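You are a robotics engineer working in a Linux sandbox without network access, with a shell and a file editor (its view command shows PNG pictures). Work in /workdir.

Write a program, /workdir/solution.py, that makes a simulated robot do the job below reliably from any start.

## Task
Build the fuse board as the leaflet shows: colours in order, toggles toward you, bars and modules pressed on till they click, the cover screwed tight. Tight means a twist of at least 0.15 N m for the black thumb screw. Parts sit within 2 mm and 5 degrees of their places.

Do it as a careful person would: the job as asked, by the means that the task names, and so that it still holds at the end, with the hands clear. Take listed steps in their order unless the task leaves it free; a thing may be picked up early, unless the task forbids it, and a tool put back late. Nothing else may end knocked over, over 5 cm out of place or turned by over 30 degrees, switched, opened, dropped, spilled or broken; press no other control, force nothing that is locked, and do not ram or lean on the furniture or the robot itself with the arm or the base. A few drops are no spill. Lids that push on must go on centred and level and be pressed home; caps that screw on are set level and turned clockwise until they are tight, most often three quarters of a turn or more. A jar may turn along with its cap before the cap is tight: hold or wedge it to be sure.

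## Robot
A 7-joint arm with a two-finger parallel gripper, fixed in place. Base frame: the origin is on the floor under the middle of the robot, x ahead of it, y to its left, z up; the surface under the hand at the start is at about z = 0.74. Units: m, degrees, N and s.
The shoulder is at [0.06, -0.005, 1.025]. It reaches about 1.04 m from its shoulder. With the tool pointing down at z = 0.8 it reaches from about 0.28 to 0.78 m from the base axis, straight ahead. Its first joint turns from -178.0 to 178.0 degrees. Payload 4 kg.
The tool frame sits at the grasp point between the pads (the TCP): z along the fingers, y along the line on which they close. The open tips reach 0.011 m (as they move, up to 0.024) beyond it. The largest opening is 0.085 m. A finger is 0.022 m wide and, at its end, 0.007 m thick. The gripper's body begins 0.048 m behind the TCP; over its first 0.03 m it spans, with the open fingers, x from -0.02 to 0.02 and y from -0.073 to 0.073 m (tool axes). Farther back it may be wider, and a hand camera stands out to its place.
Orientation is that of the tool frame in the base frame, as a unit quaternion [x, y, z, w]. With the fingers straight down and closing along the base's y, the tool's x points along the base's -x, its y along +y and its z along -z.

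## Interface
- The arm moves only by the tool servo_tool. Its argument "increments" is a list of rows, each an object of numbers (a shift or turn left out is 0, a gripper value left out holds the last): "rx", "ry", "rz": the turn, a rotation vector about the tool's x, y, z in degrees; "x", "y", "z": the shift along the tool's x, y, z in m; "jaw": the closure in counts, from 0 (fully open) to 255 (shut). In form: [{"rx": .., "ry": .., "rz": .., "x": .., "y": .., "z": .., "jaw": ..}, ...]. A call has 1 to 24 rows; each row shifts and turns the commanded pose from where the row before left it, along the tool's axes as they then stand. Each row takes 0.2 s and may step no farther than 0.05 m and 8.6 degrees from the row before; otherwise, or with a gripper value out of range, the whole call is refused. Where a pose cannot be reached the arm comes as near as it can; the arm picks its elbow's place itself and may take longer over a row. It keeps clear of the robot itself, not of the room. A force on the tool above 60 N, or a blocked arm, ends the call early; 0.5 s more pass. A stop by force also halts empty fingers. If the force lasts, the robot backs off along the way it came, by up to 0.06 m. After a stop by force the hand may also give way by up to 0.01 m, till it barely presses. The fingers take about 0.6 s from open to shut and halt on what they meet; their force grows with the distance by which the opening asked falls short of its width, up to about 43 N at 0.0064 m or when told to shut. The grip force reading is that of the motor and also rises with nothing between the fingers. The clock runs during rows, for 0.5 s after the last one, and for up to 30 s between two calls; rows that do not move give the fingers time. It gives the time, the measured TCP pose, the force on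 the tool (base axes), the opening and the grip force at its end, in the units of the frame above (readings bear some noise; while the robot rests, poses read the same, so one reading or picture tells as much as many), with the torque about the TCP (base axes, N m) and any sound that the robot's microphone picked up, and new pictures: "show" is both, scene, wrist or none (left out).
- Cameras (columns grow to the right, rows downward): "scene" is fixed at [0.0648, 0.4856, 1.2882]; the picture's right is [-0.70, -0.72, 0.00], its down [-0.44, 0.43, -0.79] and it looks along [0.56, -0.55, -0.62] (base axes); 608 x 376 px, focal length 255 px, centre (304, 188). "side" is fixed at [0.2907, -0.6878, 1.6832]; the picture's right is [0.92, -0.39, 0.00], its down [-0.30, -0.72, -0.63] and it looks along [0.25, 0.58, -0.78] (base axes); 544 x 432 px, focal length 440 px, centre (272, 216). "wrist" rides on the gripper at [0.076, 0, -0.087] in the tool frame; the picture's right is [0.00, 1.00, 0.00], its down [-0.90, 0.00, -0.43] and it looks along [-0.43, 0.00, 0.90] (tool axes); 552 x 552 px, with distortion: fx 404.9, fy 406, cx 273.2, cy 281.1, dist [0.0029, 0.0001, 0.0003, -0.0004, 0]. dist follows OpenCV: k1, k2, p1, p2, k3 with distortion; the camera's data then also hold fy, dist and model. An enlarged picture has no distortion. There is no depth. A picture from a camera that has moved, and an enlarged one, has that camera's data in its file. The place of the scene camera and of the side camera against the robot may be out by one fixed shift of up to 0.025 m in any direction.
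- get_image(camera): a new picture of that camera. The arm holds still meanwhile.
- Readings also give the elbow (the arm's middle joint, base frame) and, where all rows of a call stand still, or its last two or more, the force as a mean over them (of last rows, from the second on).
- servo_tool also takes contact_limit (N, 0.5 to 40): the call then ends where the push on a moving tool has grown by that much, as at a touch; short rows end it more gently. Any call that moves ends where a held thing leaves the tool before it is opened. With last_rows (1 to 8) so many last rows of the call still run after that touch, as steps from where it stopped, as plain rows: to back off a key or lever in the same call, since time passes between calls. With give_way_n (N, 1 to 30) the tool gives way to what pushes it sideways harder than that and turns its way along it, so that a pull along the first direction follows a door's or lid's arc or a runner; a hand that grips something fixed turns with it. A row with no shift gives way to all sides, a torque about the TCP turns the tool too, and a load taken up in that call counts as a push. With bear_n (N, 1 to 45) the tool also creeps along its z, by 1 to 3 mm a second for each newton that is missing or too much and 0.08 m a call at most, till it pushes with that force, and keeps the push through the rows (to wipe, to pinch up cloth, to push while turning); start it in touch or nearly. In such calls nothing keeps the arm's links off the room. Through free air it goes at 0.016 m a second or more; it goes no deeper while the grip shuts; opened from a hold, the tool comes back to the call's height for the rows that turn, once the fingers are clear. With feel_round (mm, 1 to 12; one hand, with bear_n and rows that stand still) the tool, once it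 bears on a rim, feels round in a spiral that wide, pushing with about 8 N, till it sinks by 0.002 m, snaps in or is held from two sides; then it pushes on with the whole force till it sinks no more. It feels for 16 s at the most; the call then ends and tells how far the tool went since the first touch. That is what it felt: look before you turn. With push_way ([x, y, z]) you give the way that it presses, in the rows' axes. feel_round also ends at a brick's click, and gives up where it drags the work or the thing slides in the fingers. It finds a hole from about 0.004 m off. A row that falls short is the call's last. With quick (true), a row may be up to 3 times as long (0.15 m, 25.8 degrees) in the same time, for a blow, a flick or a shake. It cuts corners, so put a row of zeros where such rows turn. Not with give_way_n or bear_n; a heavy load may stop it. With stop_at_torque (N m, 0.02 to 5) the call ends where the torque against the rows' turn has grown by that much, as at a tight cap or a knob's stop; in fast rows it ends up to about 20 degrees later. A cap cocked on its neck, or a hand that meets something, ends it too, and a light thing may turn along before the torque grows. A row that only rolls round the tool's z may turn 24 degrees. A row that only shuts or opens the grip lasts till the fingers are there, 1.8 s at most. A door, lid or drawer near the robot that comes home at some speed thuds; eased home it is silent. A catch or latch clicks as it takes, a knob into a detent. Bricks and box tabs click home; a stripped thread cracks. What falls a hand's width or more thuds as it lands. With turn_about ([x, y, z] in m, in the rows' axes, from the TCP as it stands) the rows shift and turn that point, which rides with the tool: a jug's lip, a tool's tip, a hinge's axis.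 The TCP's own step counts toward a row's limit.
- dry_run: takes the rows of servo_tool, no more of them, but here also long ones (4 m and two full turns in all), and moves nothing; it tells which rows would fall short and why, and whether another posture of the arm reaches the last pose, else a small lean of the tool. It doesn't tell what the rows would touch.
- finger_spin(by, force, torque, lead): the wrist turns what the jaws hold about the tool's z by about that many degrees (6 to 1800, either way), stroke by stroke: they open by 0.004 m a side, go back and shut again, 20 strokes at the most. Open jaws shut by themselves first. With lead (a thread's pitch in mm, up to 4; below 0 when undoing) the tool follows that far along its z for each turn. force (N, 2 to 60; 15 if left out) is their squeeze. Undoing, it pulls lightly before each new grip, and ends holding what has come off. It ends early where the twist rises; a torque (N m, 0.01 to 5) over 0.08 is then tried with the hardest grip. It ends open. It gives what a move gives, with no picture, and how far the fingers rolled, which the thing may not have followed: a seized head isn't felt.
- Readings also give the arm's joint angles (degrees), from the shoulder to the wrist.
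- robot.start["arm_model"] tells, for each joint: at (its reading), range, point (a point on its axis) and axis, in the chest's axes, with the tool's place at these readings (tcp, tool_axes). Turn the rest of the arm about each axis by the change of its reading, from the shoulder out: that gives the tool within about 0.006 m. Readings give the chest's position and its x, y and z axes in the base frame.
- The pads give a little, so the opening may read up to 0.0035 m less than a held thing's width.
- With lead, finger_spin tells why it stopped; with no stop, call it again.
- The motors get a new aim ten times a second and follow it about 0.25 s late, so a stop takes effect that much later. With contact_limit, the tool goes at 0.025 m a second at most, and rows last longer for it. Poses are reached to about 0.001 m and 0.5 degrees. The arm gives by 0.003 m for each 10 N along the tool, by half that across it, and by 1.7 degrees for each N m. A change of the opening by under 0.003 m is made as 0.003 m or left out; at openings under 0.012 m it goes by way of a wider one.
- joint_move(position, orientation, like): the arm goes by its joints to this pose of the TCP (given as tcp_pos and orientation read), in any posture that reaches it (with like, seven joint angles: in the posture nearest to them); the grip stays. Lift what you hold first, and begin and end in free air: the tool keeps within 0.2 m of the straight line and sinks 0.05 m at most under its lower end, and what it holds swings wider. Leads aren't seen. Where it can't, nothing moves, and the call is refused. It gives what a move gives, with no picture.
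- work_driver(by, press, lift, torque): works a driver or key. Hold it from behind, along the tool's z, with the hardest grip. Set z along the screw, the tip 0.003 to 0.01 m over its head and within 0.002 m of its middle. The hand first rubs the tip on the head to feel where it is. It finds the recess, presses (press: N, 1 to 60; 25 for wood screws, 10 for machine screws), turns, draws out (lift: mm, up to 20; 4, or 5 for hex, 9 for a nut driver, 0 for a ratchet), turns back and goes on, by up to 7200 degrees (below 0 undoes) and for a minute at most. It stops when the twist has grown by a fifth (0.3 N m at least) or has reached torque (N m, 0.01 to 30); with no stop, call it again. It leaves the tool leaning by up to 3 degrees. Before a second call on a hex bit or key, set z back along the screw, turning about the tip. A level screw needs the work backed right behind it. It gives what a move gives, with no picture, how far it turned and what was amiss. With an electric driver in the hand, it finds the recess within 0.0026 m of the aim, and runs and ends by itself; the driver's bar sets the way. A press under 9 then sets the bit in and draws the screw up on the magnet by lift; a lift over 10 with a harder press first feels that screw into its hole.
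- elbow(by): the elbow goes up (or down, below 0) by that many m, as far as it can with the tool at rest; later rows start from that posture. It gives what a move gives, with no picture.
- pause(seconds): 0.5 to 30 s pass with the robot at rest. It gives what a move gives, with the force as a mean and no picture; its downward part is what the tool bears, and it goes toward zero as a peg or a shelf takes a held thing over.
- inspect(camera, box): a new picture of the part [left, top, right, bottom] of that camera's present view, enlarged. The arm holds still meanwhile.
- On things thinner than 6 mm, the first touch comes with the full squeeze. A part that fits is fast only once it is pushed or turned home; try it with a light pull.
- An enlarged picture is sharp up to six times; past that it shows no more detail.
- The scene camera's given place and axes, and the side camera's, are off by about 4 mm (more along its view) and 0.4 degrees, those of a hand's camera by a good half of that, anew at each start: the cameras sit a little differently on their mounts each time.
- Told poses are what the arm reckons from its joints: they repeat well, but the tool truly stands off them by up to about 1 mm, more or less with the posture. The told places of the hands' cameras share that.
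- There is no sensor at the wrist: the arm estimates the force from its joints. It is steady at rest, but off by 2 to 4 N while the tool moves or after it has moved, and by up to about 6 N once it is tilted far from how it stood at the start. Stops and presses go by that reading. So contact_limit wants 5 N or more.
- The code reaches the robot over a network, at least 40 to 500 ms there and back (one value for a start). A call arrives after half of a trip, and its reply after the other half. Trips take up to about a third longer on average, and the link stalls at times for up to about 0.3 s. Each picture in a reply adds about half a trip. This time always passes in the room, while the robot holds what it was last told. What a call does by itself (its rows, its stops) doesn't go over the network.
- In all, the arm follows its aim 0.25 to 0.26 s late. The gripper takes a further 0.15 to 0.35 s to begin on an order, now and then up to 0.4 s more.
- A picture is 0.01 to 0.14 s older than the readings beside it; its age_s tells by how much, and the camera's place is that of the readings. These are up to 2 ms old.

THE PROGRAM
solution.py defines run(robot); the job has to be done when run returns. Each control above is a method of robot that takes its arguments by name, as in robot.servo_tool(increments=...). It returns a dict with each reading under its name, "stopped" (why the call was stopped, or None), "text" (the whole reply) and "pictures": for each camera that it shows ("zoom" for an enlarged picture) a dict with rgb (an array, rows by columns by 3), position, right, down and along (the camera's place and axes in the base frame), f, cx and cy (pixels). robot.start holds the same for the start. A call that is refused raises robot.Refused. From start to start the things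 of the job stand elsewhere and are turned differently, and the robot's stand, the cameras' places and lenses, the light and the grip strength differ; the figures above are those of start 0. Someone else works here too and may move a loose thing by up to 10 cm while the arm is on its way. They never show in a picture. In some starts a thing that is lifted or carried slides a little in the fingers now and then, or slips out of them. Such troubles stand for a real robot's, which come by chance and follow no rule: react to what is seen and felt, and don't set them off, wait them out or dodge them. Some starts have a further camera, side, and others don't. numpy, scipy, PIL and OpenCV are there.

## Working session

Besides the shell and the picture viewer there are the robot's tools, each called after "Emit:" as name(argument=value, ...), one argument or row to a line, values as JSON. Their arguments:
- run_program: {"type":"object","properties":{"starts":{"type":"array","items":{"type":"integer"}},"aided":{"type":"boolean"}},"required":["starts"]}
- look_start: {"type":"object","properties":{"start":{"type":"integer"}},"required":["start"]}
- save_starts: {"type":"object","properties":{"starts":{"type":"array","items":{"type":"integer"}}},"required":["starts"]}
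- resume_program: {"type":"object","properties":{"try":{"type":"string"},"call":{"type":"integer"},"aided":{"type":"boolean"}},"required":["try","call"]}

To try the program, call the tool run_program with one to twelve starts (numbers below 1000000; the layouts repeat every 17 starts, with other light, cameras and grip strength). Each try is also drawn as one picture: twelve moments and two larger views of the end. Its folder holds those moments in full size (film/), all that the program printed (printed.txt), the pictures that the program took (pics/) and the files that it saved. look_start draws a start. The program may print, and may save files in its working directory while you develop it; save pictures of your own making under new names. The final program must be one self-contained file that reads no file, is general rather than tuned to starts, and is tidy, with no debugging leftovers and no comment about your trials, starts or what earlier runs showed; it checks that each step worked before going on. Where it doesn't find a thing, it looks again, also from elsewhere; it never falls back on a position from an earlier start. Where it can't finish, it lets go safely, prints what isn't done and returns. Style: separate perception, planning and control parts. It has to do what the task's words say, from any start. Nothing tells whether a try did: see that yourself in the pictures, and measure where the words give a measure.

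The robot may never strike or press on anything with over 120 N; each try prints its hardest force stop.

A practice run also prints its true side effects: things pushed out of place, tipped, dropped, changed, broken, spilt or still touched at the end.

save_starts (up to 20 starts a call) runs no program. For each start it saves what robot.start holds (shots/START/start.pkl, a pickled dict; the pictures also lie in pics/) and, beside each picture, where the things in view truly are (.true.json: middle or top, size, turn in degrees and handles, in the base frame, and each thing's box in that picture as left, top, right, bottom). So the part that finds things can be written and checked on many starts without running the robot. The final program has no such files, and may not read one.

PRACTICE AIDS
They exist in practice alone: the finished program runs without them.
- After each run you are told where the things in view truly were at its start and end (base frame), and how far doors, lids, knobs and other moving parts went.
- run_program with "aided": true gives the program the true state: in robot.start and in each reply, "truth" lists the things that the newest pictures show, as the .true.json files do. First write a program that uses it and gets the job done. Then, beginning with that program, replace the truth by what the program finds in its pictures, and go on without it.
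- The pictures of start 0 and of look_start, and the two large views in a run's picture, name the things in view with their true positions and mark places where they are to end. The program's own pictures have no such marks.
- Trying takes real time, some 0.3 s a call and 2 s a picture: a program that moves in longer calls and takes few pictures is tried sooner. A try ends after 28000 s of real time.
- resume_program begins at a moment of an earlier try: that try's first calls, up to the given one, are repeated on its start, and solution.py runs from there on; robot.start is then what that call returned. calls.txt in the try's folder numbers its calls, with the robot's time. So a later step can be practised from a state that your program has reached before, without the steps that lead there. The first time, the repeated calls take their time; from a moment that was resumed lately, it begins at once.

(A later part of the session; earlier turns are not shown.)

```bash
cd /workdir && cat src/e_scene.py
```

```text
# ======================================================================================
# Perception: the scene, and how things are found in it
# ======================================================================================

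SEARCH_AREA = ((0.15, 0.98), (-0.75, 0.65))
CONVINCING = 0.62
GRAVE_DOUBT = 3 * MM
WIDE_REACHES = (16, 10, 6, 4, 2.5, 1.5, 0.8, 0.5)
WHOLE_AREA = Table([(x, y) for x in SEARCH_AREA[0] for y in SEARCH_AREA[1]])


def area_grid(step, area=SEARCH_AREA, heights=(TABLE_Z,)):
    return np.stack(np.meshgrid(np.arange(*area[0], step), np.arange(*area[1], step), heights, indexing="ij"), -1)


def mat_map(pictures):
    """Points on the table top, and at which of them the pictures show bare mat."""
    grid = area_grid(0.01)[:, :, 0]
    votes = np.zeros(grid.shape[:2])
    for picture in pictures:
        cells, inside = picture.cells(picture.project(grid)[0])
        inside &= picture.finger_depth.flat[cells] == np.inf
        votes += inside * np.where(picture.shades.flat[cells] == list(SHADES).index("mat"), 1, -1)
    return grid, ndimage.binary_opening(votes > 0, iterations=2)


def colour_gains(pictures):
    """The gains that undo the camera's exposure and colour cast, going by the mat."""
    mat = np.concatenate([p.small[p.shades == list(SHADES).index("mat")] for p in pictures])
    return MAT_RGB / np.median(mat, 0) if len(mat) > 1000 else np.ones(3)


def pad_kind(opening):
    """The two finger pads as the camera sees them, in the tool frame."""
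    tip, face = tip_reach(opening) / MM + 0.4, opening / 2 / MM
    outline = [(s * x - 0.3, tip - z) for s in SIDES for x, z in ((11, 37.5), (11, 3.35), (7.65, 0))]
    solids = [prism(outline, 1, (s * (face + 0.1), s * (face + 6.75)), "steel") for s in SIDES]
    for s in SIDES:
        solids.append(block((10.65, 10.75), (s * (face + 1.65), s * (face + 6.75)), (tip - 37.5, tip - 3.35), "steel"))
        solids[-1].paint = True
    return Kind("pads", Shape(solids, MM))


def camera_correction(picture):
    """Where the camera truly sits against where it is told to, from a picture of the fingers; or None."""
    kind = pad_kind(picture.opening)
    bare = Picture(picture.rgb, picture.frame, picture.focal, picture.centre, picture.tool, None)
    views = [View(bare, [], WHOLE_AREA)]
    slack = np.repeat((3 * MM, 0.004), 3)
    fits = [Fit(kind, picture.frame @ shift_mm(*offset) @ inverse(picture.frame) @ picture.tool, views, slack,
                picture.frame, (4, 3, 2, 1.2, 0.7, 0.4, 0.4))
            for offset in [(0, 0, 0), *(3 * np.r_[np.eye(3), -np.eye(3)])]]
    best = max(fits, key=lambda fit: fit.support)
    if best.support < 0.45:
        return None
    return inverse(picture.frame) @ picture.tool @ inverse(best.frame) @ picture.frame


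def orientations():
    """Turns to try: lying on each face at every heading, and a spread of all others."""
    faces = [np.eye(3), turn(X, 90), turn(X, -90), turn(Y, 90), turn(Y, -90), turn(X, 180)]
    flat = [turn(Z, yaw) @ face for face in faces for yaw in range(0, 360, 12)]
    k = np.arange(700) + 0.5
    inner, outer, a, b = np.sqrt(k / 700), np.sqrt(1 - k / 700), 2 * math.pi * k / math.sqrt(2), 2 * math.pi * k / 1.5337512
    spread = Rotation.from_quat(np.c_[inner * np.sin(a), inner * np.cos(a), outer * np.sin(b), outer * np.cos(b)])
    return np.concatenate([flat, spread.as_matrix()])


ORIENTATIONS = orientations()


def marks(kind):
    """What gives a part away: a colour, the size of its patch, and where that lies on the part."""
    if kind in MODULES:
        return [("white", 0.02, kind.shape.middle), (kind.colour, 0.006, (0, -0.01, 0.073))]
    if kind in BARS:
        return [(kind.colour, 0.012, (0, 0, 0.008))]
    return {BLANK: [("grey", 0.016, kind.shape.middle)], COMB: [("red", 0.012, (0, 0, 0.008))],
            ENTRY: [("black", 0.008, kind.shape.middle)], SCREW: [("black", 0.008, (0, 0, 0.011))]}[kind]


def blobs(views, table, colour, radius, area, count):
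    """The places where the views agree on most of a colour that nothing known accounts for."""
    grid = area_grid(0.005, area, TABLE_Z + np.array((8, 16, 24, 34, 46, 60, 76, 90)) * MM).astype(np.float32)
    total, sight = np.zeros((2, *grid.shape[:-1]), np.float32)
    for view in views:
        size = view.picture.size
        news = np.maximum(AGREES[COLOURS.index(colour), view.shades] - view.explained, 0).reshape(size, size)
        reach = 0.35 * radius * view.picture.focal / (view.picture.eye[2] - TABLE_Z)
        news = np.sqrt(cv2.GaussianBlur(news, (0, 0), reach)).ravel()
        cells, seen, _ = view.in_sight(grid)
        total += np.log(news[cells] + 0.1) * seen
        sight += seen
    merit = np.exp((total - 1.2) / (sight + 0.6)) * table.holds(grid[..., :2])
    places = []
    while len(places) < count and merit.max() > 0.3:
        places.append(grid.reshape(-1, 3)[merit.argmax()].astype(float))
        merit[((grid - places[-1]) ** 2).sum(-1) < (2.2 * radius + 0.005) ** 2] = 0
    return places


def poses_about(kind, place, anchor):
    frames = np.tile(np.eye(4), (len(ORIENTATIONS), 1, 1))
    frames[:, :3, :3], frames[:, :3, 3] = ORIENTATIONS, place - ORIENTATIONS @ anchor
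    return frames


def standing_poses(kind, area, step, yaws, height=TABLE_Z):
    places = area_grid(step, area, (height,)).reshape(-1, 3)
    frames = np.tile(np.eye(4), (len(yaws), len(places), 1, 1))
    for frame, yaw in zip(frames, yaws):
        frame[:, :3, :3], frame[:, :3, 3] = turn(Z, yaw), places - turn(Z, yaw) @ (kind.shape.middle * (1, 1, 0))
    return frames.reshape(-1, 4, 4)


def levelled(frame):
    """The pose of a large thing that stands flat on the mat at about this place."""
    return pose((*frame[:2, 3], TABLE_Z), turn(Z, heading(frame[:3, 0])))


def around(point, reach):
    return [(value - reach, value + reach) for value in point[:2]]


def best_of(fits):
    return max(fits, key=lambda fit: fit.score, default=None)


def look_alikes(kind):
    """Turns after which a part looks nearly, but not quite, the same."""
    if kind is SCREW:
        return [shift_mm(z=22.5) @ turned(X, 180)]
    turns = {ENTRY: [turn(Y, angle) for angle in (90, 180, 270)], BLANK: [turn(X, 180)]}.get(kind, [])
    turns = [turn(Z, 180)] if kind in MODULES else turns
    return [pose(kind.shape.middle - rotation @ kind.shape.middle, rotation) for rotation in turns]


def plausible(fit, support=0.33):
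    return fit is not None and fit.sight > 0.25 and fit.agreement > 0.4 and fit.support > support and fit.marked > 0.3


class Scene:
    """The table and the things on it, as far as they are known."""

    def __init__(self):
        self.table = WHOLE_AREA
        self.case, self.cover, self.comb = Thing(CASE), Thing(COVER), Thing(COMB)
        self.module_tray, self.cover_tray, self.leaflet = Thing(MODULE_TRAY), Thing(COVER_TRAY), Thing(LEAFLET)
        self.large = [self.case, self.module_tray, self.cover_tray, self.cover, self.leaflet]
        self.parts = [self.comb] + [Thing(kind) for kind in MODULES + BARS + [BLANK] * 2 + [ENTRY] * 4 + [SCREW] * 2]
        self.things = self.large + self.parts
        self.strays = []

    def others(self, *left_out):
        return [t for t in self.things if t.frame is not None and t not in left_out]

    def loose(self, *left_out):
        return [t for t in self.parts if t.frame is not None and t.seat is None and t not in left_out]

    def in_case(self, thing):
        return self.case.frame is not None and (abs(carry(inverse(self.case.frame), thing.middle)[:2]) < (0.14, 0.09)).all()

    def missing(self, things):
        return [t for t in things if t.frame is None and t.seat is None]

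    def obstacles(self, *left_out):
        """The boxes of all known things but these, and what is seated in them."""
        return sum((t.boxes for t in self.others(*left_out) + self.strays if not (t.seat and t.seat.base in left_out)),
                   Boxes.none())

    def hidden(self, eye, points, *left_out):
        rays = points - eye
        return self.obstacles(*left_out).crossed(eye, rays, np.ones(len(rays))).any(1)

    def views(self, pictures, *left_out):
        return [View(picture, self.others(*left_out), self.table) for picture in pictures]

    def take_stock(self, pictures, area=SEARCH_AREA):
        """Looks for every thing that has no known place: the large ones, those in nests, then the rest."""
        for thing in self.missing(self.large):
            self._accept(thing, self._find_in_nest(thing, pictures) or self._find_large(thing, pictures, area), 0.25)
        for thing in self.missing(self.parts):
            self._accept(thing, self._find_in_nest(thing, pictures))
        for support, count in ((0.42, 2), (0.33, 4)):
            for thing in self.missing(self.parts):
                if thing.kind not in (SCREW, ENTRY):
                    self._accept(thing, self._find_part(thing, pictures, area, count), support)
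            self._find_black_parts(pictures, area, support)

    def review(self, pictures, area):
        """Takes stock afresh of what is missing, and of what the pictures do not show where it was."""
        doubted = {}
        for thing in self.others():
            if thing.seat is None and sum(picture.shows(thing.middle) for picture in pictures) > 1:
                large = thing in self.large
                fit = Fit(thing.kind, thing.frame, self.views(pictures, thing), (STANDING if large else FREE) / 5)
                if fit.sight > 0.8 and not plausible(fit, 0.25 if large else 0.4):
                    doubted[thing], thing.frame = thing.frame, None
        self.take_stock(pictures, area)
        for thing in self.missing(doubted):
            thing.frame = doubted[thing]

    @staticmethod
    def _accept(thing, fit, support=0.33):
        if plausible(fit, support):
            thing.frame, thing.doubt = fit.frame, 2 * MM if fit.support > 0.55 else GRAVE_DOUBT

    def can_rest(self, thing, frame):
        """Whether a thing could lie there: not in the air, in the table or within something else."""
        corners = carry(frame, thing.shape.hull)
        lowest, middle = corners[:, 2].min() - TABLE_Z, carry(frame, thing.shape.middle)
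        inner = carry(frame, thing.shape.filling)
        buried = sum(other.shape.holds(carry(inverse(other.frame), inner)).mean() for other in self.others(thing)
                     if np.linalg.norm(other.middle - middle) < other.shape.radius + thing.shape.radius)
        touching = thing.shape.boxes.clearance(frame, self.obstacles(thing))[0] < 6 * MM
        return lowest > -6 * MM and buried < 0.15 and (lowest < 0.03 or touching) and self.table.holds(middle[:2])

    def likeliest(self, thing, fits):
        return next((fit for fit in sorted(fits, key=lambda fit: -fit.score) if self.can_rest(thing, fit.frame)), None)

    def refine(self, thing, pictures):
        """Fits a thing afresh in close pictures of where it was last seen; None if it is not there."""
        kind, views = thing.kind, self.views(pictures, thing)
        if thing in self.large:
            fits = [Fit(kind, thing.frame, views), Fit(kind, thing.frame, views, reaches=WIDE_REACHES)]
            fit = self.likeliest(thing, [fit for fit in fits if plausible(fit, 0.4)])
            if fit is None or kind is COVER or angle_between(fit.frame[:3, 2], Z) > 1.5:
                return fit
            return Fit(kind, levelled(fit.frame), views, STANDING)
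        fit = Fit(kind, thing.frame, views)
        if not plausible(fit, CONVINCING):
            frames = np.concatenate([poses_about(kind, thing.middle, kind.shape.middle), [thing.frame]])
            fit = self.likeliest(thing, [fit] + search(kind, frames, views, 0.004 + 0.08 * kind.shape.radius, 14))
        if fit is not None:
            fit = self.likeliest(thing, [fit] + [Fit(kind, fit.frame @ twin, views) for twin in look_alikes(kind)])
        return fit if plausible(fit, 0.42) else None

    def in_hand(self, hold, picture):
        """Fits a held thing, which may have slid or turned between the pads; None if it does not show."""
        kind, views = hold.thing.kind, self.views([picture], hold.thing)
        pads = picture.tool @ pose((0, 0, 0.01))

        def slid(x, z, angle=0):
            return pads @ shift_mm(x, 0, z) @ turned(Y, angle) @ inverse(pads) @ picture.tool @ hold.frame

        fit = best_of([Fit(kind, slid(x, z), views, IN_HAND, pads) for x, z in ((0, 0), (2.5, 0), (-2.5, 0), (0, 3))])
        if not plausible(fit, 0.55):
            frames = np.array([slid(*values) for values in itertools.product(range(-14, 15, 2), range(-6, 21, 2), range(-40, 41, 8))])
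            likeliest = distinct(kind, frames, likeness(kind, frames, views, 96, 1.5 * MM), 6, 3 * MM)
            other = best_of([Fit(kind, frame, views, IN_HAND, pads) for frame in frames[likeliest]])
            fit = other if other.score > fit.score + 0.15 else fit
        return fit if fit.support > 0.3 and fit.agreement > 0.3 else None

    def locate(self, base, pictures, about):
        """Fits a thing together with what is seated in it, close to where it is thought to be."""
        parts = [t for t in self.things if t.seat and t.seat.base is base and t.kind is not SCREW]
        doubt = max(base.doubt / MM, 0.8)
        return Fit(assembly(base, *parts), base.frame, self.views(pictures, base, *parts), UNMOVED * doubt, about,
                   (2 * doubt, 1.5 * doubt, 0.8, 0.5))

    def touch_up(self, pictures, *left_out):
        """Improves the poses of the other parts that these pictures happen to show well."""
        for thing in self.loose(*left_out):
            if sum(picture.shows(thing.middle) for picture in pictures) > 1:
                fit = Fit(thing.kind, thing.frame, self.views(pictures, thing), FREE / 5)
                if plausible(fit, CONVINCING) and fit.sight > 0.8:
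                    thing.frame = fit.frame

    def nests(self, kind):
        """The poses in which the trays hold things of a kind."""
        if kind in MODULES or kind is BLANK:
            tray, spots = self.module_tray, [shift_mm(x, y, 9) @ turned(Z, yaw) for x, y, _ in MODULE_NESTS for yaw in (0, 180)]
        else:
            tray, spots = self.cover_tray, {ENTRY: [shift_mm(x, 0, 9) for x in ENTRY_NESTS],
                                            COVER: [shift_mm(0, 133, 9)]}.get(kind, [])
        return [] if tray.frame is None else [tray.frame @ spot for spot in spots]

    def is_nested(self, thing):
        return any(gap(thing.frame, nest)[0] < 4 * MM for nest in self.nests(thing.kind))

    def _find_in_nest(self, thing, pictures):
        kind, frames = thing.kind, np.array(self.nests(thing.kind))
        if not len(frames):
            return None
        views = self.views(pictures, thing)
        best = np.argsort(-likeness(kind, frames, views, Aspects.COUNT, 2 * MM))[:2]
        fit = self.likeliest(thing, [Fit(kind, frame, views, NESTED) for frame in frames[best]])
        return fit if plausible(fit, 0.42) and fit.marked > 0.45 and fit.news > 0.15 else None

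    def _find_large(self, thing, pictures, area):
        kind, views = thing.kind, self.views(pictures, thing)
        yaws = (-100, -90, -80) if kind is LEAFLET else range(0, 360, 15)
        frames = standing_poses(kind, area, 0.04, yaws)
        if kind is not LEAFLET:
            frames = frames[self.table.holds(frames[:, :2, 3], 0.05)]
        fits = search(kind, frames, views, 0.02, 8, standing=True, keep=3)
        if kind is LEAFLET:
            likeliest = distinct(kind, frames, likeness(kind, frames, views, 96, 0.012), 14, 0.03)
            fits += [Fit(kind, frame, views, STANDING, reaches=WIDE_REACHES) for frame in frames[likeliest]]
        half_turn = pose(kind.shape.middle) @ turned(Z, 180) @ pose(-kind.shape.middle)
        if kind is not LEAFLET:
            fits.append(Fit(kind, best_of(fits).frame @ half_turn, views, STANDING))
        return Fit(kind, best_of(fits).frame, views, FREE if kind is COVER else STANDING)

    def _find_part(self, thing, pictures, area, count):
        kind, views = thing.kind, self.views(pictures, thing)
        fits = []
        for colour, radius, anchor in marks(kind):
            for place in blobs(views, self.table, colour, radius, area, count):
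                fits += search(kind, poses_about(kind, place, anchor), views, radius * 0.6, 14, keep=3)
        return self.likeliest(thing, [fit for fit in fits if plausible(fit)])

    def _find_black_parts(self, pictures, area, support):
        """Screws and entries look much alike: each dark spot goes to the kind that fits it better."""
        missing = [t for t in self.missing(self.parts) if t.kind in (SCREW, ENTRY)]
        if not missing:
            return
        views, fits = self.views(pictures), []
        for place in blobs(views, self.table, "black", 0.008, area, len(missing) + 2):
            for kind in (SCREW, ENTRY):
                fits += search(kind, poses_about(kind, place, marks(kind)[0][2]), views, 0.005, 14, keep=2)
        for fit in sorted(fits, key=lambda fit: -fit.score):
            thing = next((t for t in missing if t.kind is fit.kind and t.frame is None), None)
            middle = carry(fit.frame, fit.kind.shape.middle)
            if thing is not None and self.can_rest(thing, fit.frame) and all(
                    np.linalg.norm(t.middle - middle) > 0.016 for t in missing if t.frame is not None):
                self._accept(thing, fit, support)
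```

```bash
cd /workdir && cat src/f_plan.py
```

```text
# ======================================================================================
# Planning: how things can be held
# ======================================================================================

def pinches(kind):
    """Pairs of opposite faces to hold a thing by: the axis across them, their box in mm, and a cost."""
    half = kind.shape.corners[:, 0].max() / MM
    if kind in MODULES:
        return [(1, (half, 22.5, (42, 68)), 0), (0, (half, 22.5, (6, 68)), 0),
                (2, (half, (22.5, 39), (0, 42)), 0.6), (2, (half, (-39, -22.5), (0, 42)), 0.6)]
    if kind in BARS:
        return [(1, (20, 7, (1, 14)), 0), (1, (20, 3.65, (15, 21.6)), 0.3), (2, (16, 3, (0, 23.2)), 0.3),
                (0, (38.5, 3.65, (15, 21.6)), 0.3), (0, (42, 6.5, (0.5, 14.5)), 0.8)]
    return {BLANK: [(1, (half, 22.5, (42, 68)), 0), (0, (half, 22.5, (6, 68)), 0), (1, (half, 27, (6, 42)), 0.2),
                    (2, (half, 17, (6, 70)), 0.4)],
            ENTRY: [(0, (15, 7, (0, 25.7)), 0), (1, (15, 7, (0, 25.7)), 0), (2, (15, 7, (0, 25.7)), 0.2)],
            COMB: [(0, (15, 4.8, (7, 20)), 0), (1, (15, 4.8, (0, 20)), 0)],
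            SCREW: [(0, (12.7, 4, (5.8, 15.7)), 0)],
            COVER: [(1, (40, (18, 32), (36.6, 52.6)), 0), (1, (50, (-84, -45.3), (14, 36.6)), 0.5)],
            CASE: [(1, (30, (RAIL_Y - 17.5, RAIL_Y + 17.5), (22, 30.5)), 0)]}[kind]


def rests(kind):
    """The turns in which a thing stays put on the mat."""
    upright, on_faces, on_sides = [np.eye(3)], [turn(X, 90), turn(X, -90)], [turn(Y, 90), turn(Y, -90)]
    if kind in MODULES or kind is BLANK:
        return upright + on_sides
    if kind is ENTRY:
        return upright + on_faces + on_sides
    if kind is SCREW:
        return upright + [turn(X, 66), turn(X, 90)]
    return upright if kind in (COVER, CASE) else on_faces


class Grips:
    """Ways to hold a thing: tool poses in the thing's frame, the widths held, and how poor each is."""

    def __init__(self, frames, widths, costs):
        self.frames, self.widths, self.costs = np.asarray(frames), np.asarray(widths), np.asarray(costs)

    def __len__(self):
        return len(self.costs)

    def __getitem__(self, chosen):
        chosen = np.atleast_1d(chosen)
        return Grips(self.frames[chosen], self.widths[chosen], self.costs[chosen])


def pinch_grips(kind, axis, box, cost):
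    """The grips on one pair of faces, from all round and at several depths."""
    ranges = np.array([(-r, r) if np.isscalar(r) else r for r in box], float) * MM
    width, across = ranges[axis, 1] - ranges[axis, 0], np.eye(3)[axis]
    ticks = [[low / 2 + high / 2] if k == axis else np.arange(low + MM / 2, high, MM) for k, (low, high) in enumerate(ranges)]
    face = np.stack(np.meshgrid(*ticks), -1).reshape(-1, 3)
    centre, weight = face.mean(0), kind.shape.filling.mean(0)
    heavy = kind in (CASE, COVER)
    rows = []
    for angle in range(0, 360, 15):
        ahead = turn(across, angle) @ np.eye(3)[axis - 1]
        side = np.cross(across, ahead)
        depths, offsets = (face - centre) @ ahead, (face - centre) @ side
        for offset in np.array((0, 2.5, -2.5, 5, -5, 8, -8, 12, -12, 17, -17)) * MM:
            beside = abs(offsets - offset) < PAD_HALF_WIDTH
            if not beside.any():
                continue
            for tip in depths[beside].min() + np.array((4.5, 6, 8, 10, 12.5, 15.5, 19, 23, 28)) * MM:
                held = beside & (depths < tip)
                area = held.sum()
                if area < 14 or tip > depths[beside].max() + 6 * MM:
                    continue
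                lever = weight - face[held].mean(0)
                lever = abs(lever @ side) * (4 if heavy else 1) + 0.3 * abs(lever @ ahead)
                poor = (cost + 3 * math.exp(-area / 40) + math.exp(-area / 200) + lever / 0.04
                        + 0.6 * (offsets[held].mean() - offset) ** 2 / PAD_HALF_WIDTH ** 2)
                point = centre + offset * side + (tip - tip_reach(width)) * ahead
                rows += [(pose(point, np.c_[s * side, s * across, ahead]), round(width, 4), poor) for s in SIDES]
    return Grips(*zip(*rows))


@functools.lru_cache(maxsize=None)
def grips_of(kind):
    """All grips in which nothing of the hand but its pads touches the thing."""
    rows = []
    for pinch in pinches(kind):
        grips = pinch_grips(kind, *pinch)
        width = grips.widths[0]
        room = hand_boxes(width + 1.2 * MM).clearance(grips.frames, kind.shape.boxes, 2 * MM)
        grips = grips[room > 0.5 * MM]
        if kind.round:
            grips = grips[grips.costs < grips.costs.min() + 0.9]
        for twin in kind.symmetries[:12:2] if kind.round else [np.eye(4)]:
            rows += zip(twin @ grips.frames, grips.widths, grips.costs)
    return Grips(*zip(*rows))


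# ======================================================================================
# Planning: routes through free air
# ======================================================================================

ARM_AXIS = np.array((0.06, 0.0, 0.0))
CAMERA_AWAY = np.diag([1.0, -1, -1])
TABLE_BOX = Boxes(np.array([(0.6, 0, TABLE_Z - 0.1)]), np.eye(3)[None], np.array([(1, 1.5, 0.1)]))
CRUISE_Z = TABLE_Z + 0.115


def polar(tool):
    """A tool pose as bearing, radius, height, lean and roll; the roll's seam is where the wrist's is."""
    place = tool[:3, 3] - ARM_AXIS
    bearing = math.atan2(place[1], place[0])
    rotation = turn(Z, -math.degrees(bearing)) @ tool[:3, :3]
    swing = unit(np.cross(-Z, rotation[:, 2])) * math.radians(lean(tool))
    roll = CAMERA_AWAY @ Rotation.from_rotvec(-swing).as_matrix() @ rotation
    return np.r_[bearing, math.hypot(*place[:2]), place[2], swing[:2], math.atan2(roll[1, 0], roll[0, 0])]


def unpolar(values):
    values = np.atleast_2d(values)
    bearing = Rotation.from_rotvec(values[:, :1] * Z).as_matrix()
    tools = np.tile(np.eye(4), (len(values), 1, 1))
    tools[:, :3, :3] = (bearing @ Rotation.from_rotvec(np.c_[values[:, 3:5], np.zeros(len(values))]).as_matrix()
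                        @ CAMERA_AWAY @ Rotation.from_rotvec(values[:, 5:] * Z).as_matrix())
    tools[:, :3, 3] = bearing[:, :, 0] * values[:, 1:2] + values[:, 2:3] * Z + ARM_AXIS
    return tools


def sweep(start, goal, shift, angle, eased=False):
    """Tool poses from one to the other, round the arm's axis, in steps of about this size at most."""
    first, change = polar(start), polar(goal) - polar(start)
    length = np.linalg.norm(change[:3] * (max(first[1], first[1] + change[1]), 1, 1))
    turning = math.degrees(np.linalg.norm(change[3:5]) + abs(change[5] - change[0]) + 0.3 * abs(change[0]))
    count = max(1, math.ceil(max(length / shift, turning / angle)))
    steps = np.r_[0.35, 0.7, np.ones(count - 1), 0.6, 0.25] if eased else np.ones(count)
    return unpolar(first + np.outer(np.cumsum(steps) / steps.sum(), change))


def backed(tools, distance):
    return tools @ pose((0, 0, -distance))


class Hold:
    """A thing in the hand: its pose in the tool frame, the width held, and where it was taken from."""

    def __init__(self, thing, frame, width):
        self.thing, self.frame, self.width, self.origin = thing, frame, width, thing.frame

    @property
    def grip(self):
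        return Grips([inverse(self.frame)], [self.width], [0.0])

    @property
    def boxes(self):
        return self.thing.shape.boxes.at(self.frame)


def laden_boxes(opening, hold):
    return hand_boxes(round(opening, 3)) + (hold.boxes if hold else Boxes.none())


class Router:
    """Finds ways on which the hand, and what it holds, keeps clear of all known things."""

    def __init__(self, arm, scene):
        self.arm, self.scene = arm, scene

    def obstacles(self, *left_out):
        return self.scene.obstacles(*left_out) + TABLE_BOX

    def via(self, tool, height, radius):
        """The pose above a tool pose, drawn in to a radius and as far as the arm's reach asks."""
        values = np.tile(polar(tool), (12, 1))
        values[:, 2] = max(height, tool[2, 3])
        values[:, 1] = min(radius, values[0, 1]) - 0.012 * np.arange(12)
        tools = unpolar(values)
        return tools[np.isfinite(self.arm.strain(tools)).argmax()]

    def route(self, start, goal, opening, hold=None, low=False):
        """The corners of a clear way, or None. Long ways keep above all things, unless `low`."""
        boxes = laden_boxes(opening, hold)
        obstacles = self.obstacles(hold and hold.thing)
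        ends = boxes.clearance([start, goal], obstacles)
        least_bend = min(6, *self.arm.bend(np.array([start, goal]))) - 3
        far = np.linalg.norm(start[:2, 3] - goal[:2, 3]) > 0.1 and not low
        hanging = max(tool[2, 3] - boxes.at(tool).lowest() for tool in (start, goal))
        base = max(start[2, 3], goal[2, 3], CRUISE_Z + hanging if far else 0)
        direct = [[goal]] if not far or min(start[2, 3], goal[2, 3]) > CRUISE_Z + hanging else []
        detours = ([self.via(tool, base + lift, r) for tool, r in ((start, 1), (start, radius), (goal, radius), (goal, 1))] + [goal]
                   for lift in (0, 0.015, 0.03, 0.05, 0.08, 0.12, 0.17) for radius in (1, 0.55, 0.44, 0.38, 0.32))
        for way in itertools.chain(direct, detours):
            corners = [start]
            for corner in way:
                if not np.allclose(corner, corners[-1], atol=3e-4):
                    corners.append(corner)
            if len(corners) == 1:
                return [goal]
            tools = np.concatenate([sweep(a, b, 0.008, 3) for a, b in zip(corners, corners[1:])])
            offsets = tools[:, None] - np.array([start, goal])
            aside = np.linalg.norm(offsets[..., :2, 3], axis=2) + 0.07 * np.linalg.norm(offsets[..., :3, :3], axis=(2, 3))
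            wanted = np.minimum((ends - 1.5 * MM + 0.1 * aside).min(1), 0.012)
            under_way = np.linalg.norm(offsets[..., :3, 3], axis=2).min(1) > 0.03
            if (boxes.clearance(tools, obstacles) >= wanted).all() and self._in_reach(tools[under_way], least_bend):
                return corners[1:]
        return None

    def _in_reach(self, tools, least_bend):
        return not len(tools) or (self.arm.bend(tools).min() > least_bend and np.isfinite(self.arm.strain(tools[::3])).mean() > 0.8)

    def viewpoints(self, thing, mount, hold, start, count, before=()):
        """Tool poses from which the camera sees a thing well, from sides that differ."""
        middle, distance = thing.middle, 0.165 + 0.8 * thing.shape.radius
        tools, sides = [], []
        for slant, azimuth in [(0, 0)] + list(itertools.product((18, 33, 48), range(0, 360, 30))):
            side = turn(Z, azimuth) @ turn(Y, slant) @ Z
            swing = turn(turn(Z, azimuth) @ Y, slant) @ turn(Z, heading(middle))
            for roll in (0, 45, -45, 90, -90, 125, -125):
                camera = pose(middle + distance * side, swing @ turn(Z, roll) @ np.c_[-Y, -X, -Z] @ turn(X, -7))
                tools.append(camera @ inverse(mount))
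                sides.append(side)
        tools, sides = np.array(tools), np.array(sides)
        costs = self.arm.strain(tools) + (lean(tools) / 60) ** 2
        usable = np.isfinite(costs) & (lean(tools) < 68)
        tools, sides, costs = tools[usable], sides[usable], costs[usable]
        costs[laden_boxes(FULL_OPENING, hold).clearance(tools, self.obstacles(hold and hold.thing), 0.03) < 0.022] = np.inf
        probes = carry(thing.frame, thing.shape.filling[:40])
        for side in np.unique(sides, axis=0):
            costs[(sides == side).all(1)] += 4 * self.scene.hidden(middle + distance * side, probes, thing).mean()
        chosen, taken = [], [unit(eye - middle) for eye in before]
        values = np.array([polar(tool) for tool in tools]).reshape(-1, 6)
        while len(chosen) < count and np.isfinite(costs).any():
            travel = abs(values - polar(chosen[-1] if chosen else start)) @ (0.5, 1, 1, 0.15, 0.15, 0.35)
            alike = sum(np.exp(-(np.degrees(np.arccos(np.clip(sides @ side, -1, 1))) / 38) ** 2) for side in taken)
            k = (costs + travel + 3 * alike + 0.8 * (sides[:, 2] > 0.9)).argmin()
            chosen.append(tools[k])
            taken.append(sides[k])
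            costs[k] = np.inf
        return chosen


# ======================================================================================
# Planning: from where a thing lies to its seat, by way of the mat if it has to be turned
# ======================================================================================

REGRASP_COST = 2.5
MOST_LEAN = 63
LEAST_GAP = 2.5 * MM
ASKEW = (0, 6, -6, 12, -12, 20, -20, 35, -35, 60, -60, 90, -90)


def opened(width, gap_per_side):
    return round(min(width + 2 * gap_per_side, FULL_OPENING), 4)


def crowding(room):
    """The cost of passing something this closely."""
    return np.where(room > 0.4 * MM, 1.5 * np.exp(-room / (1.5 * MM)), np.inf)


class Planner:
    """Chooses grips, and places to set things down."""

    def __init__(self, router):
        self.router, self.arm, self.scene = router, router.arm, router.scene

    def hand_costs(self, frame, grips, obstacles, rise=0.03):
        """What each grip costs on a thing at this pose, where the hand comes or goes along its own
        axis, and rises or sinks with the thing."""
        tools = frame @ grips.frames
        costs = np.where(lean(tools) < MOST_LEAN, 0.7 * (lean(tools) / 45) ** 2, np.inf)
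        live = np.flatnonzero(np.isfinite(costs))
        costs[live] += np.maximum(self.arm.strain(tools[live]), self.arm.strain(raised(tools[live], 0.02)))
        for width in np.unique(grips.widths):
            room = np.full(len(grips), 0.008)
            wide = opened(width, LEAST_GAP)
            for opening, poses in [(width, tools), (wide, tools), (wide, backed(tools, 0.012)), (wide, backed(tools, 0.035)),
                                   (width, raised(tools, rise / 2)), (width, raised(tools, rise))]:
                live = np.flatnonzero(np.isfinite(costs) & (grips.widths == width) & (room > 0))
                room[live] = np.minimum(room[live], hand_boxes(opening).clearance(poses[live], obstacles, 0.008))
            costs += np.where(grips.widths == width, crowding(room), 0)
        return costs

    def seat_costs(self, thing, grips, seat):
        """For each grip, the cost of seating the thing with it, and which twin of the seat suits it."""
        twins, obstacles = seat.base.frame @ np.array(seat.twins()), self.router.obstacles(thing)
        costs = np.array([self.hand_costs(twin, grips, obstacles) for twin in twins])
        costs += seat.upright * (lean(twins[0] @ grips.frames) / 45) ** 2
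        return costs.min(0), costs.argmin(0)

    def stands(self, kind):
        """Seats in which a thing that cannot stand by itself may wait to be taken another way."""
        tray = self.scene.module_tray
        return [comb_stand(tray)] if kind is COMB and tray.frame is not None else []

    def rest_costs(self, thing, grips):
        """For each way to rest on the bare mat, and then for each stand, the cost of each grip."""
        rows = []
        for rotation in rests(thing.kind):
            tools = lying(thing.kind, rotation, (0.5, 0)) @ grips.frames
            room = np.zeros(len(grips))
            for width in np.unique(grips.widths):
                live = (grips.widths == width) & (lean(tools) < MOST_LEAN)
                room[live] = np.minimum(*(hand_boxes(opening).clearance(tools[live], TABLE_BOX, 0.008)
                                          for opening in (width, opened(width, LEAST_GAP))))
            rows.append(crowding(room - 0.5 * MM) + 0.7 * (lean(tools) / 45) ** 2 + 2 * (lean(tools) > 50))
        return np.array(rows + [self.seat_costs(thing, grips, stand)[0] for stand in self.stands(thing.kind)])

    def outlook(self, thing, seat):
        """The cost of getting to the seat: from each rest by each grip, and from each grip in the hand."""
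        grips = grips_of(thing.kind)
        seating, resting = self.seat_costs(thing, grips, seat)[0], self.rest_costs(thing, grips)
        from_hand = seating
        for _ in range(4):
            from_rest = grips.costs + resting + from_hand
            from_hand = np.minimum(seating, (resting + REGRASP_COST + from_rest.min(1)[:, None]).min(0))
        return from_rest, from_hand

    def choose_grip(self, thing, onward, shunned=()):
        """The grip whose own cost and `onward` cost are least, or None. Tool poses that have failed are shunned."""
        grips = grips_of(thing.kind)
        costs = grips.costs + onward
        live = np.flatnonzero(np.isfinite(costs))
        costs[live] += self.hand_costs(thing.frame, grips[live], self.router.obstacles(thing))
        tools = thing.frame @ grips.frames
        for tool in shunned:
            alike = np.einsum("nij,ij->n", tools[:, :3, :3], tool[:3, :3]) > 2.96
            costs += 1.5 * (alike & (np.linalg.norm(tools[:, :3, 3] - tool[:3, 3], axis=1) < 0.03))
        return grips[costs.argmin()] if np.isfinite(costs).any() else None

    def blocker(self, thing, seat):
        """A loose part that is in the way of all routes of a thing to its seat, or None."""
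        places = [thing.middle] + [stand.frame[:3, 3] for stand in self.stands(thing.kind) + [seat]]
        distances = {part: np.linalg.norm(part.middle - places, axis=1).min() for part in self.scene.loose(thing)}
        frames = {part: part.frame for part in sorted(distances, key=distances.get)[:4] if distances[part] < 0.2}
        try:
            for part in frames:
                part.frame = None
                if self.choose_grip(thing, self.outlook(thing, seat)[1]) is not None:
                    return part
        finally:
            for part, frame in frames.items():
                part.frame = frame
        return None

    def widest(self, tool, width, thing):
        """How far the fingers may open round a thing without coming near others."""
        tools, obstacles = [backed(tool, distance) for distance in (0, 0.012, 0.035)], self.router.obstacles(thing)
        openings = [opened(width, gap_mm * MM) for gap_mm in (LEAST_GAP / MM, 4, 6, 8)]
        rooms = [hand_boxes(opening).clearance(tools, obstacles, 3 * MM).min() for opening in openings]
        return max(opening for opening, room in zip(openings, rooms) if room >= rooms[0] - 0.2 * MM)

    def destination(self, hold, seat, from_rest):
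        """Where to take a held thing: a seat and the pose on its base, or None and a pose on the mat."""
        thing, turns = hold.thing, rests(hold.thing.kind)
        costs = np.r_[self.rest_costs(thing, hold.grip)[:, 0] + REGRASP_COST + from_rest.min(1) + 0.5,
                      self.seat_costs(thing, hold.grip, seat)[0]]
        for k in np.argsort(costs)[:np.isfinite(costs).sum()]:
            if k >= len(turns):
                chosen = (self.stands(thing.kind) + [seat])[k - len(turns)]
                return chosen, chosen.twins()[self.seat_costs(thing, hold.grip, chosen)[1][0]]
            frame = self.rest_place(hold, turns[k], from_rest[k])
            if frame is not None:
                return None, frame
        return None, self.any_rest(hold)

    def any_rest(self, hold):
        """A place on the mat for a held thing, at worst where it was taken from."""
        thing, turns = hold.thing, rests(hold.thing.kind)
        if thing.kind is CASE:
            free = CASE.shape.outline.clearance(levelled(thing.frame), self.scene.obstacles(thing))[0] > 2 * MM
            return levelled(thing.frame) if free else hold.origin
        if carry(hold.origin, thing.shape.hull)[:, 2].min() < TABLE_Z + 3 * MM:
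            turns = turns + [hold.origin[:3, :3]]
        places = (self.rest_place(hold, rotation) for rotation in turns)
        return next((frame for frame in places if frame is not None), hold.origin)

    def rest_place(self, hold, rotation, onward=None):
        """A free place and heading at which to set a thing down, so that it can be taken up again."""
        kind, obstacles = hold.thing.kind, self.router.obstacles(hold.thing)
        spots = area_grid(0.04, ((0.32, 0.70), (-0.52, 0.53))).reshape(-1, 3)
        spots = spots[self.scene.table.holds(spots[:, :2], 0.6 * kind.shape.radius + 0.04)]
        post = Boxes(np.array([(0, 0, 0.06)]), np.eye(3)[None], np.array([(0.001, 0.001, 0.058)]))
        free = post.clearance([pose(spot) for spot in spots], self.scene.obstacles(hold.thing), 0.3) - 0.6 * kind.shape.radius
        spot_costs = 2 * np.exp(-free / 0.04) + 1.5 * np.linalg.norm(spots[:, :2] - (0.46, 0), axis=1)
        best = np.argsort(spot_costs)[:24]
        frames = np.array([lying(kind, turn(Z, yaw) @ rotation, spots[k]) for k in best for yaw in range(0, 360, 20)])
        costs = np.repeat(spot_costs[best], 18)
        costs[kind.shape.outline.clearance(frames, self.scene.obstacles(hold.thing)) < 0.012] = np.inf
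        following = [] if onward is None else [grips_of(kind)[onward.argmin()]]
        for grip in [hold.grip] + following:
            each = Grips(frames @ grip.frames[0], np.repeat(grip.widths, len(frames)), costs)
            turned_round = Grips(each.frames @ turned(Z, 180), each.widths, costs)
            options = [each] if grip not in following else [each, turned_round]
            costs = costs + np.min([self.hand_costs(np.eye(4), option, obstacles) for option in options], axis=0)
        return frames[costs.argmin()] if np.isfinite(costs).any() else None

    def case_place(self):
        """The pose in which the case faces the robot best within easy reach; None if it stands as well now."""
        case = self.scene.case
        spots = area_grid(0.01, ((0.42, 0.62), (-0.25, 0.15))).reshape(-1, 3)
        spots = spots[self.scene.table.holds(spots[:, :2], 0.11)]
        frames = np.array([pose(spot, rotation) for rotation in (turn(Z, -90 + askew) for askew in ASKEW) for spot in spots])
        room = case.shape.outline.clearance(frames, self.scene.obstacles(case), 0.03)
        frames, room = np.r_[[case.frame], frames[room > 6 * MM]], np.r_[0.03, room[room > 6 * MM]]
        loose = sum(np.exp(-case.shape.outline.clearance(frames, part.shape.outline.at(part.frame), 0.12) / 0.025)
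                    for part in self.scene.loose())
        askew = np.degrees(np.arccos(np.clip(frames[:, 0, 1], -1, 1)))
        costs = (((frames[:, 0, 3] - 0.52) / 0.06) ** 2 + (frames[:, 1, 3] / 0.3) ** 2 + askew / 8
                 + 4 * np.exp(-room / 0.006) + 2 * loose)
        costs[0] += 20 * (angle_between(case.frame[:3, 2], Z) > 1.5)
        return frames[costs.argmin()] if costs.min() < costs[0] - 1.2 else None

    def stroke(self, screw, axis, height):
        """How to turn a screw that stands so high over home: the tool pose, and the rolls free from it."""
        rolls, obstacles, strokes = np.arange(-240, 241, 4), self.router.obstacles(screw), []
        for depth in (10 * MM, 6.5 * MM):
            tool = axis @ pose((0, 0, KNOB_TOP + height - depth + tip_reach(KNOB_WIDTH)), CAMERA_AWAY)
            tools = np.array([tool @ turned(Z, roll) for roll in rolls])
            wrist = np.degrees(polar(tool)[5]) + rolls
            free = ((hand_boxes(opened(KNOB_WIDTH, 3.5 * MM)).clearance(tools, obstacles) > 0.8 * MM)
                    & (abs(wrist) < 125) & np.isfinite(self.arm.strain(tools)))
            runs = ndimage.label(free)[0]
            strokes += [(tool, rolls[runs == run].min(), rolls[runs == run].max()) for run in range(1, runs.max() + 1)]
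        return max(strokes, key=lambda stroke: stroke[2] - stroke[1], default=None)


def lying(kind, rotation, spot):
    """The pose of a thing turned so, with its middle over a spot of the mat and touching it."""
    place = np.r_[spot[:2], TABLE_Z] - rotation @ kind.shape.middle * (1, 1, 0)
    return pose(place - Z * (kind.shape.hull @ rotation[2]).min(), rotation)
```

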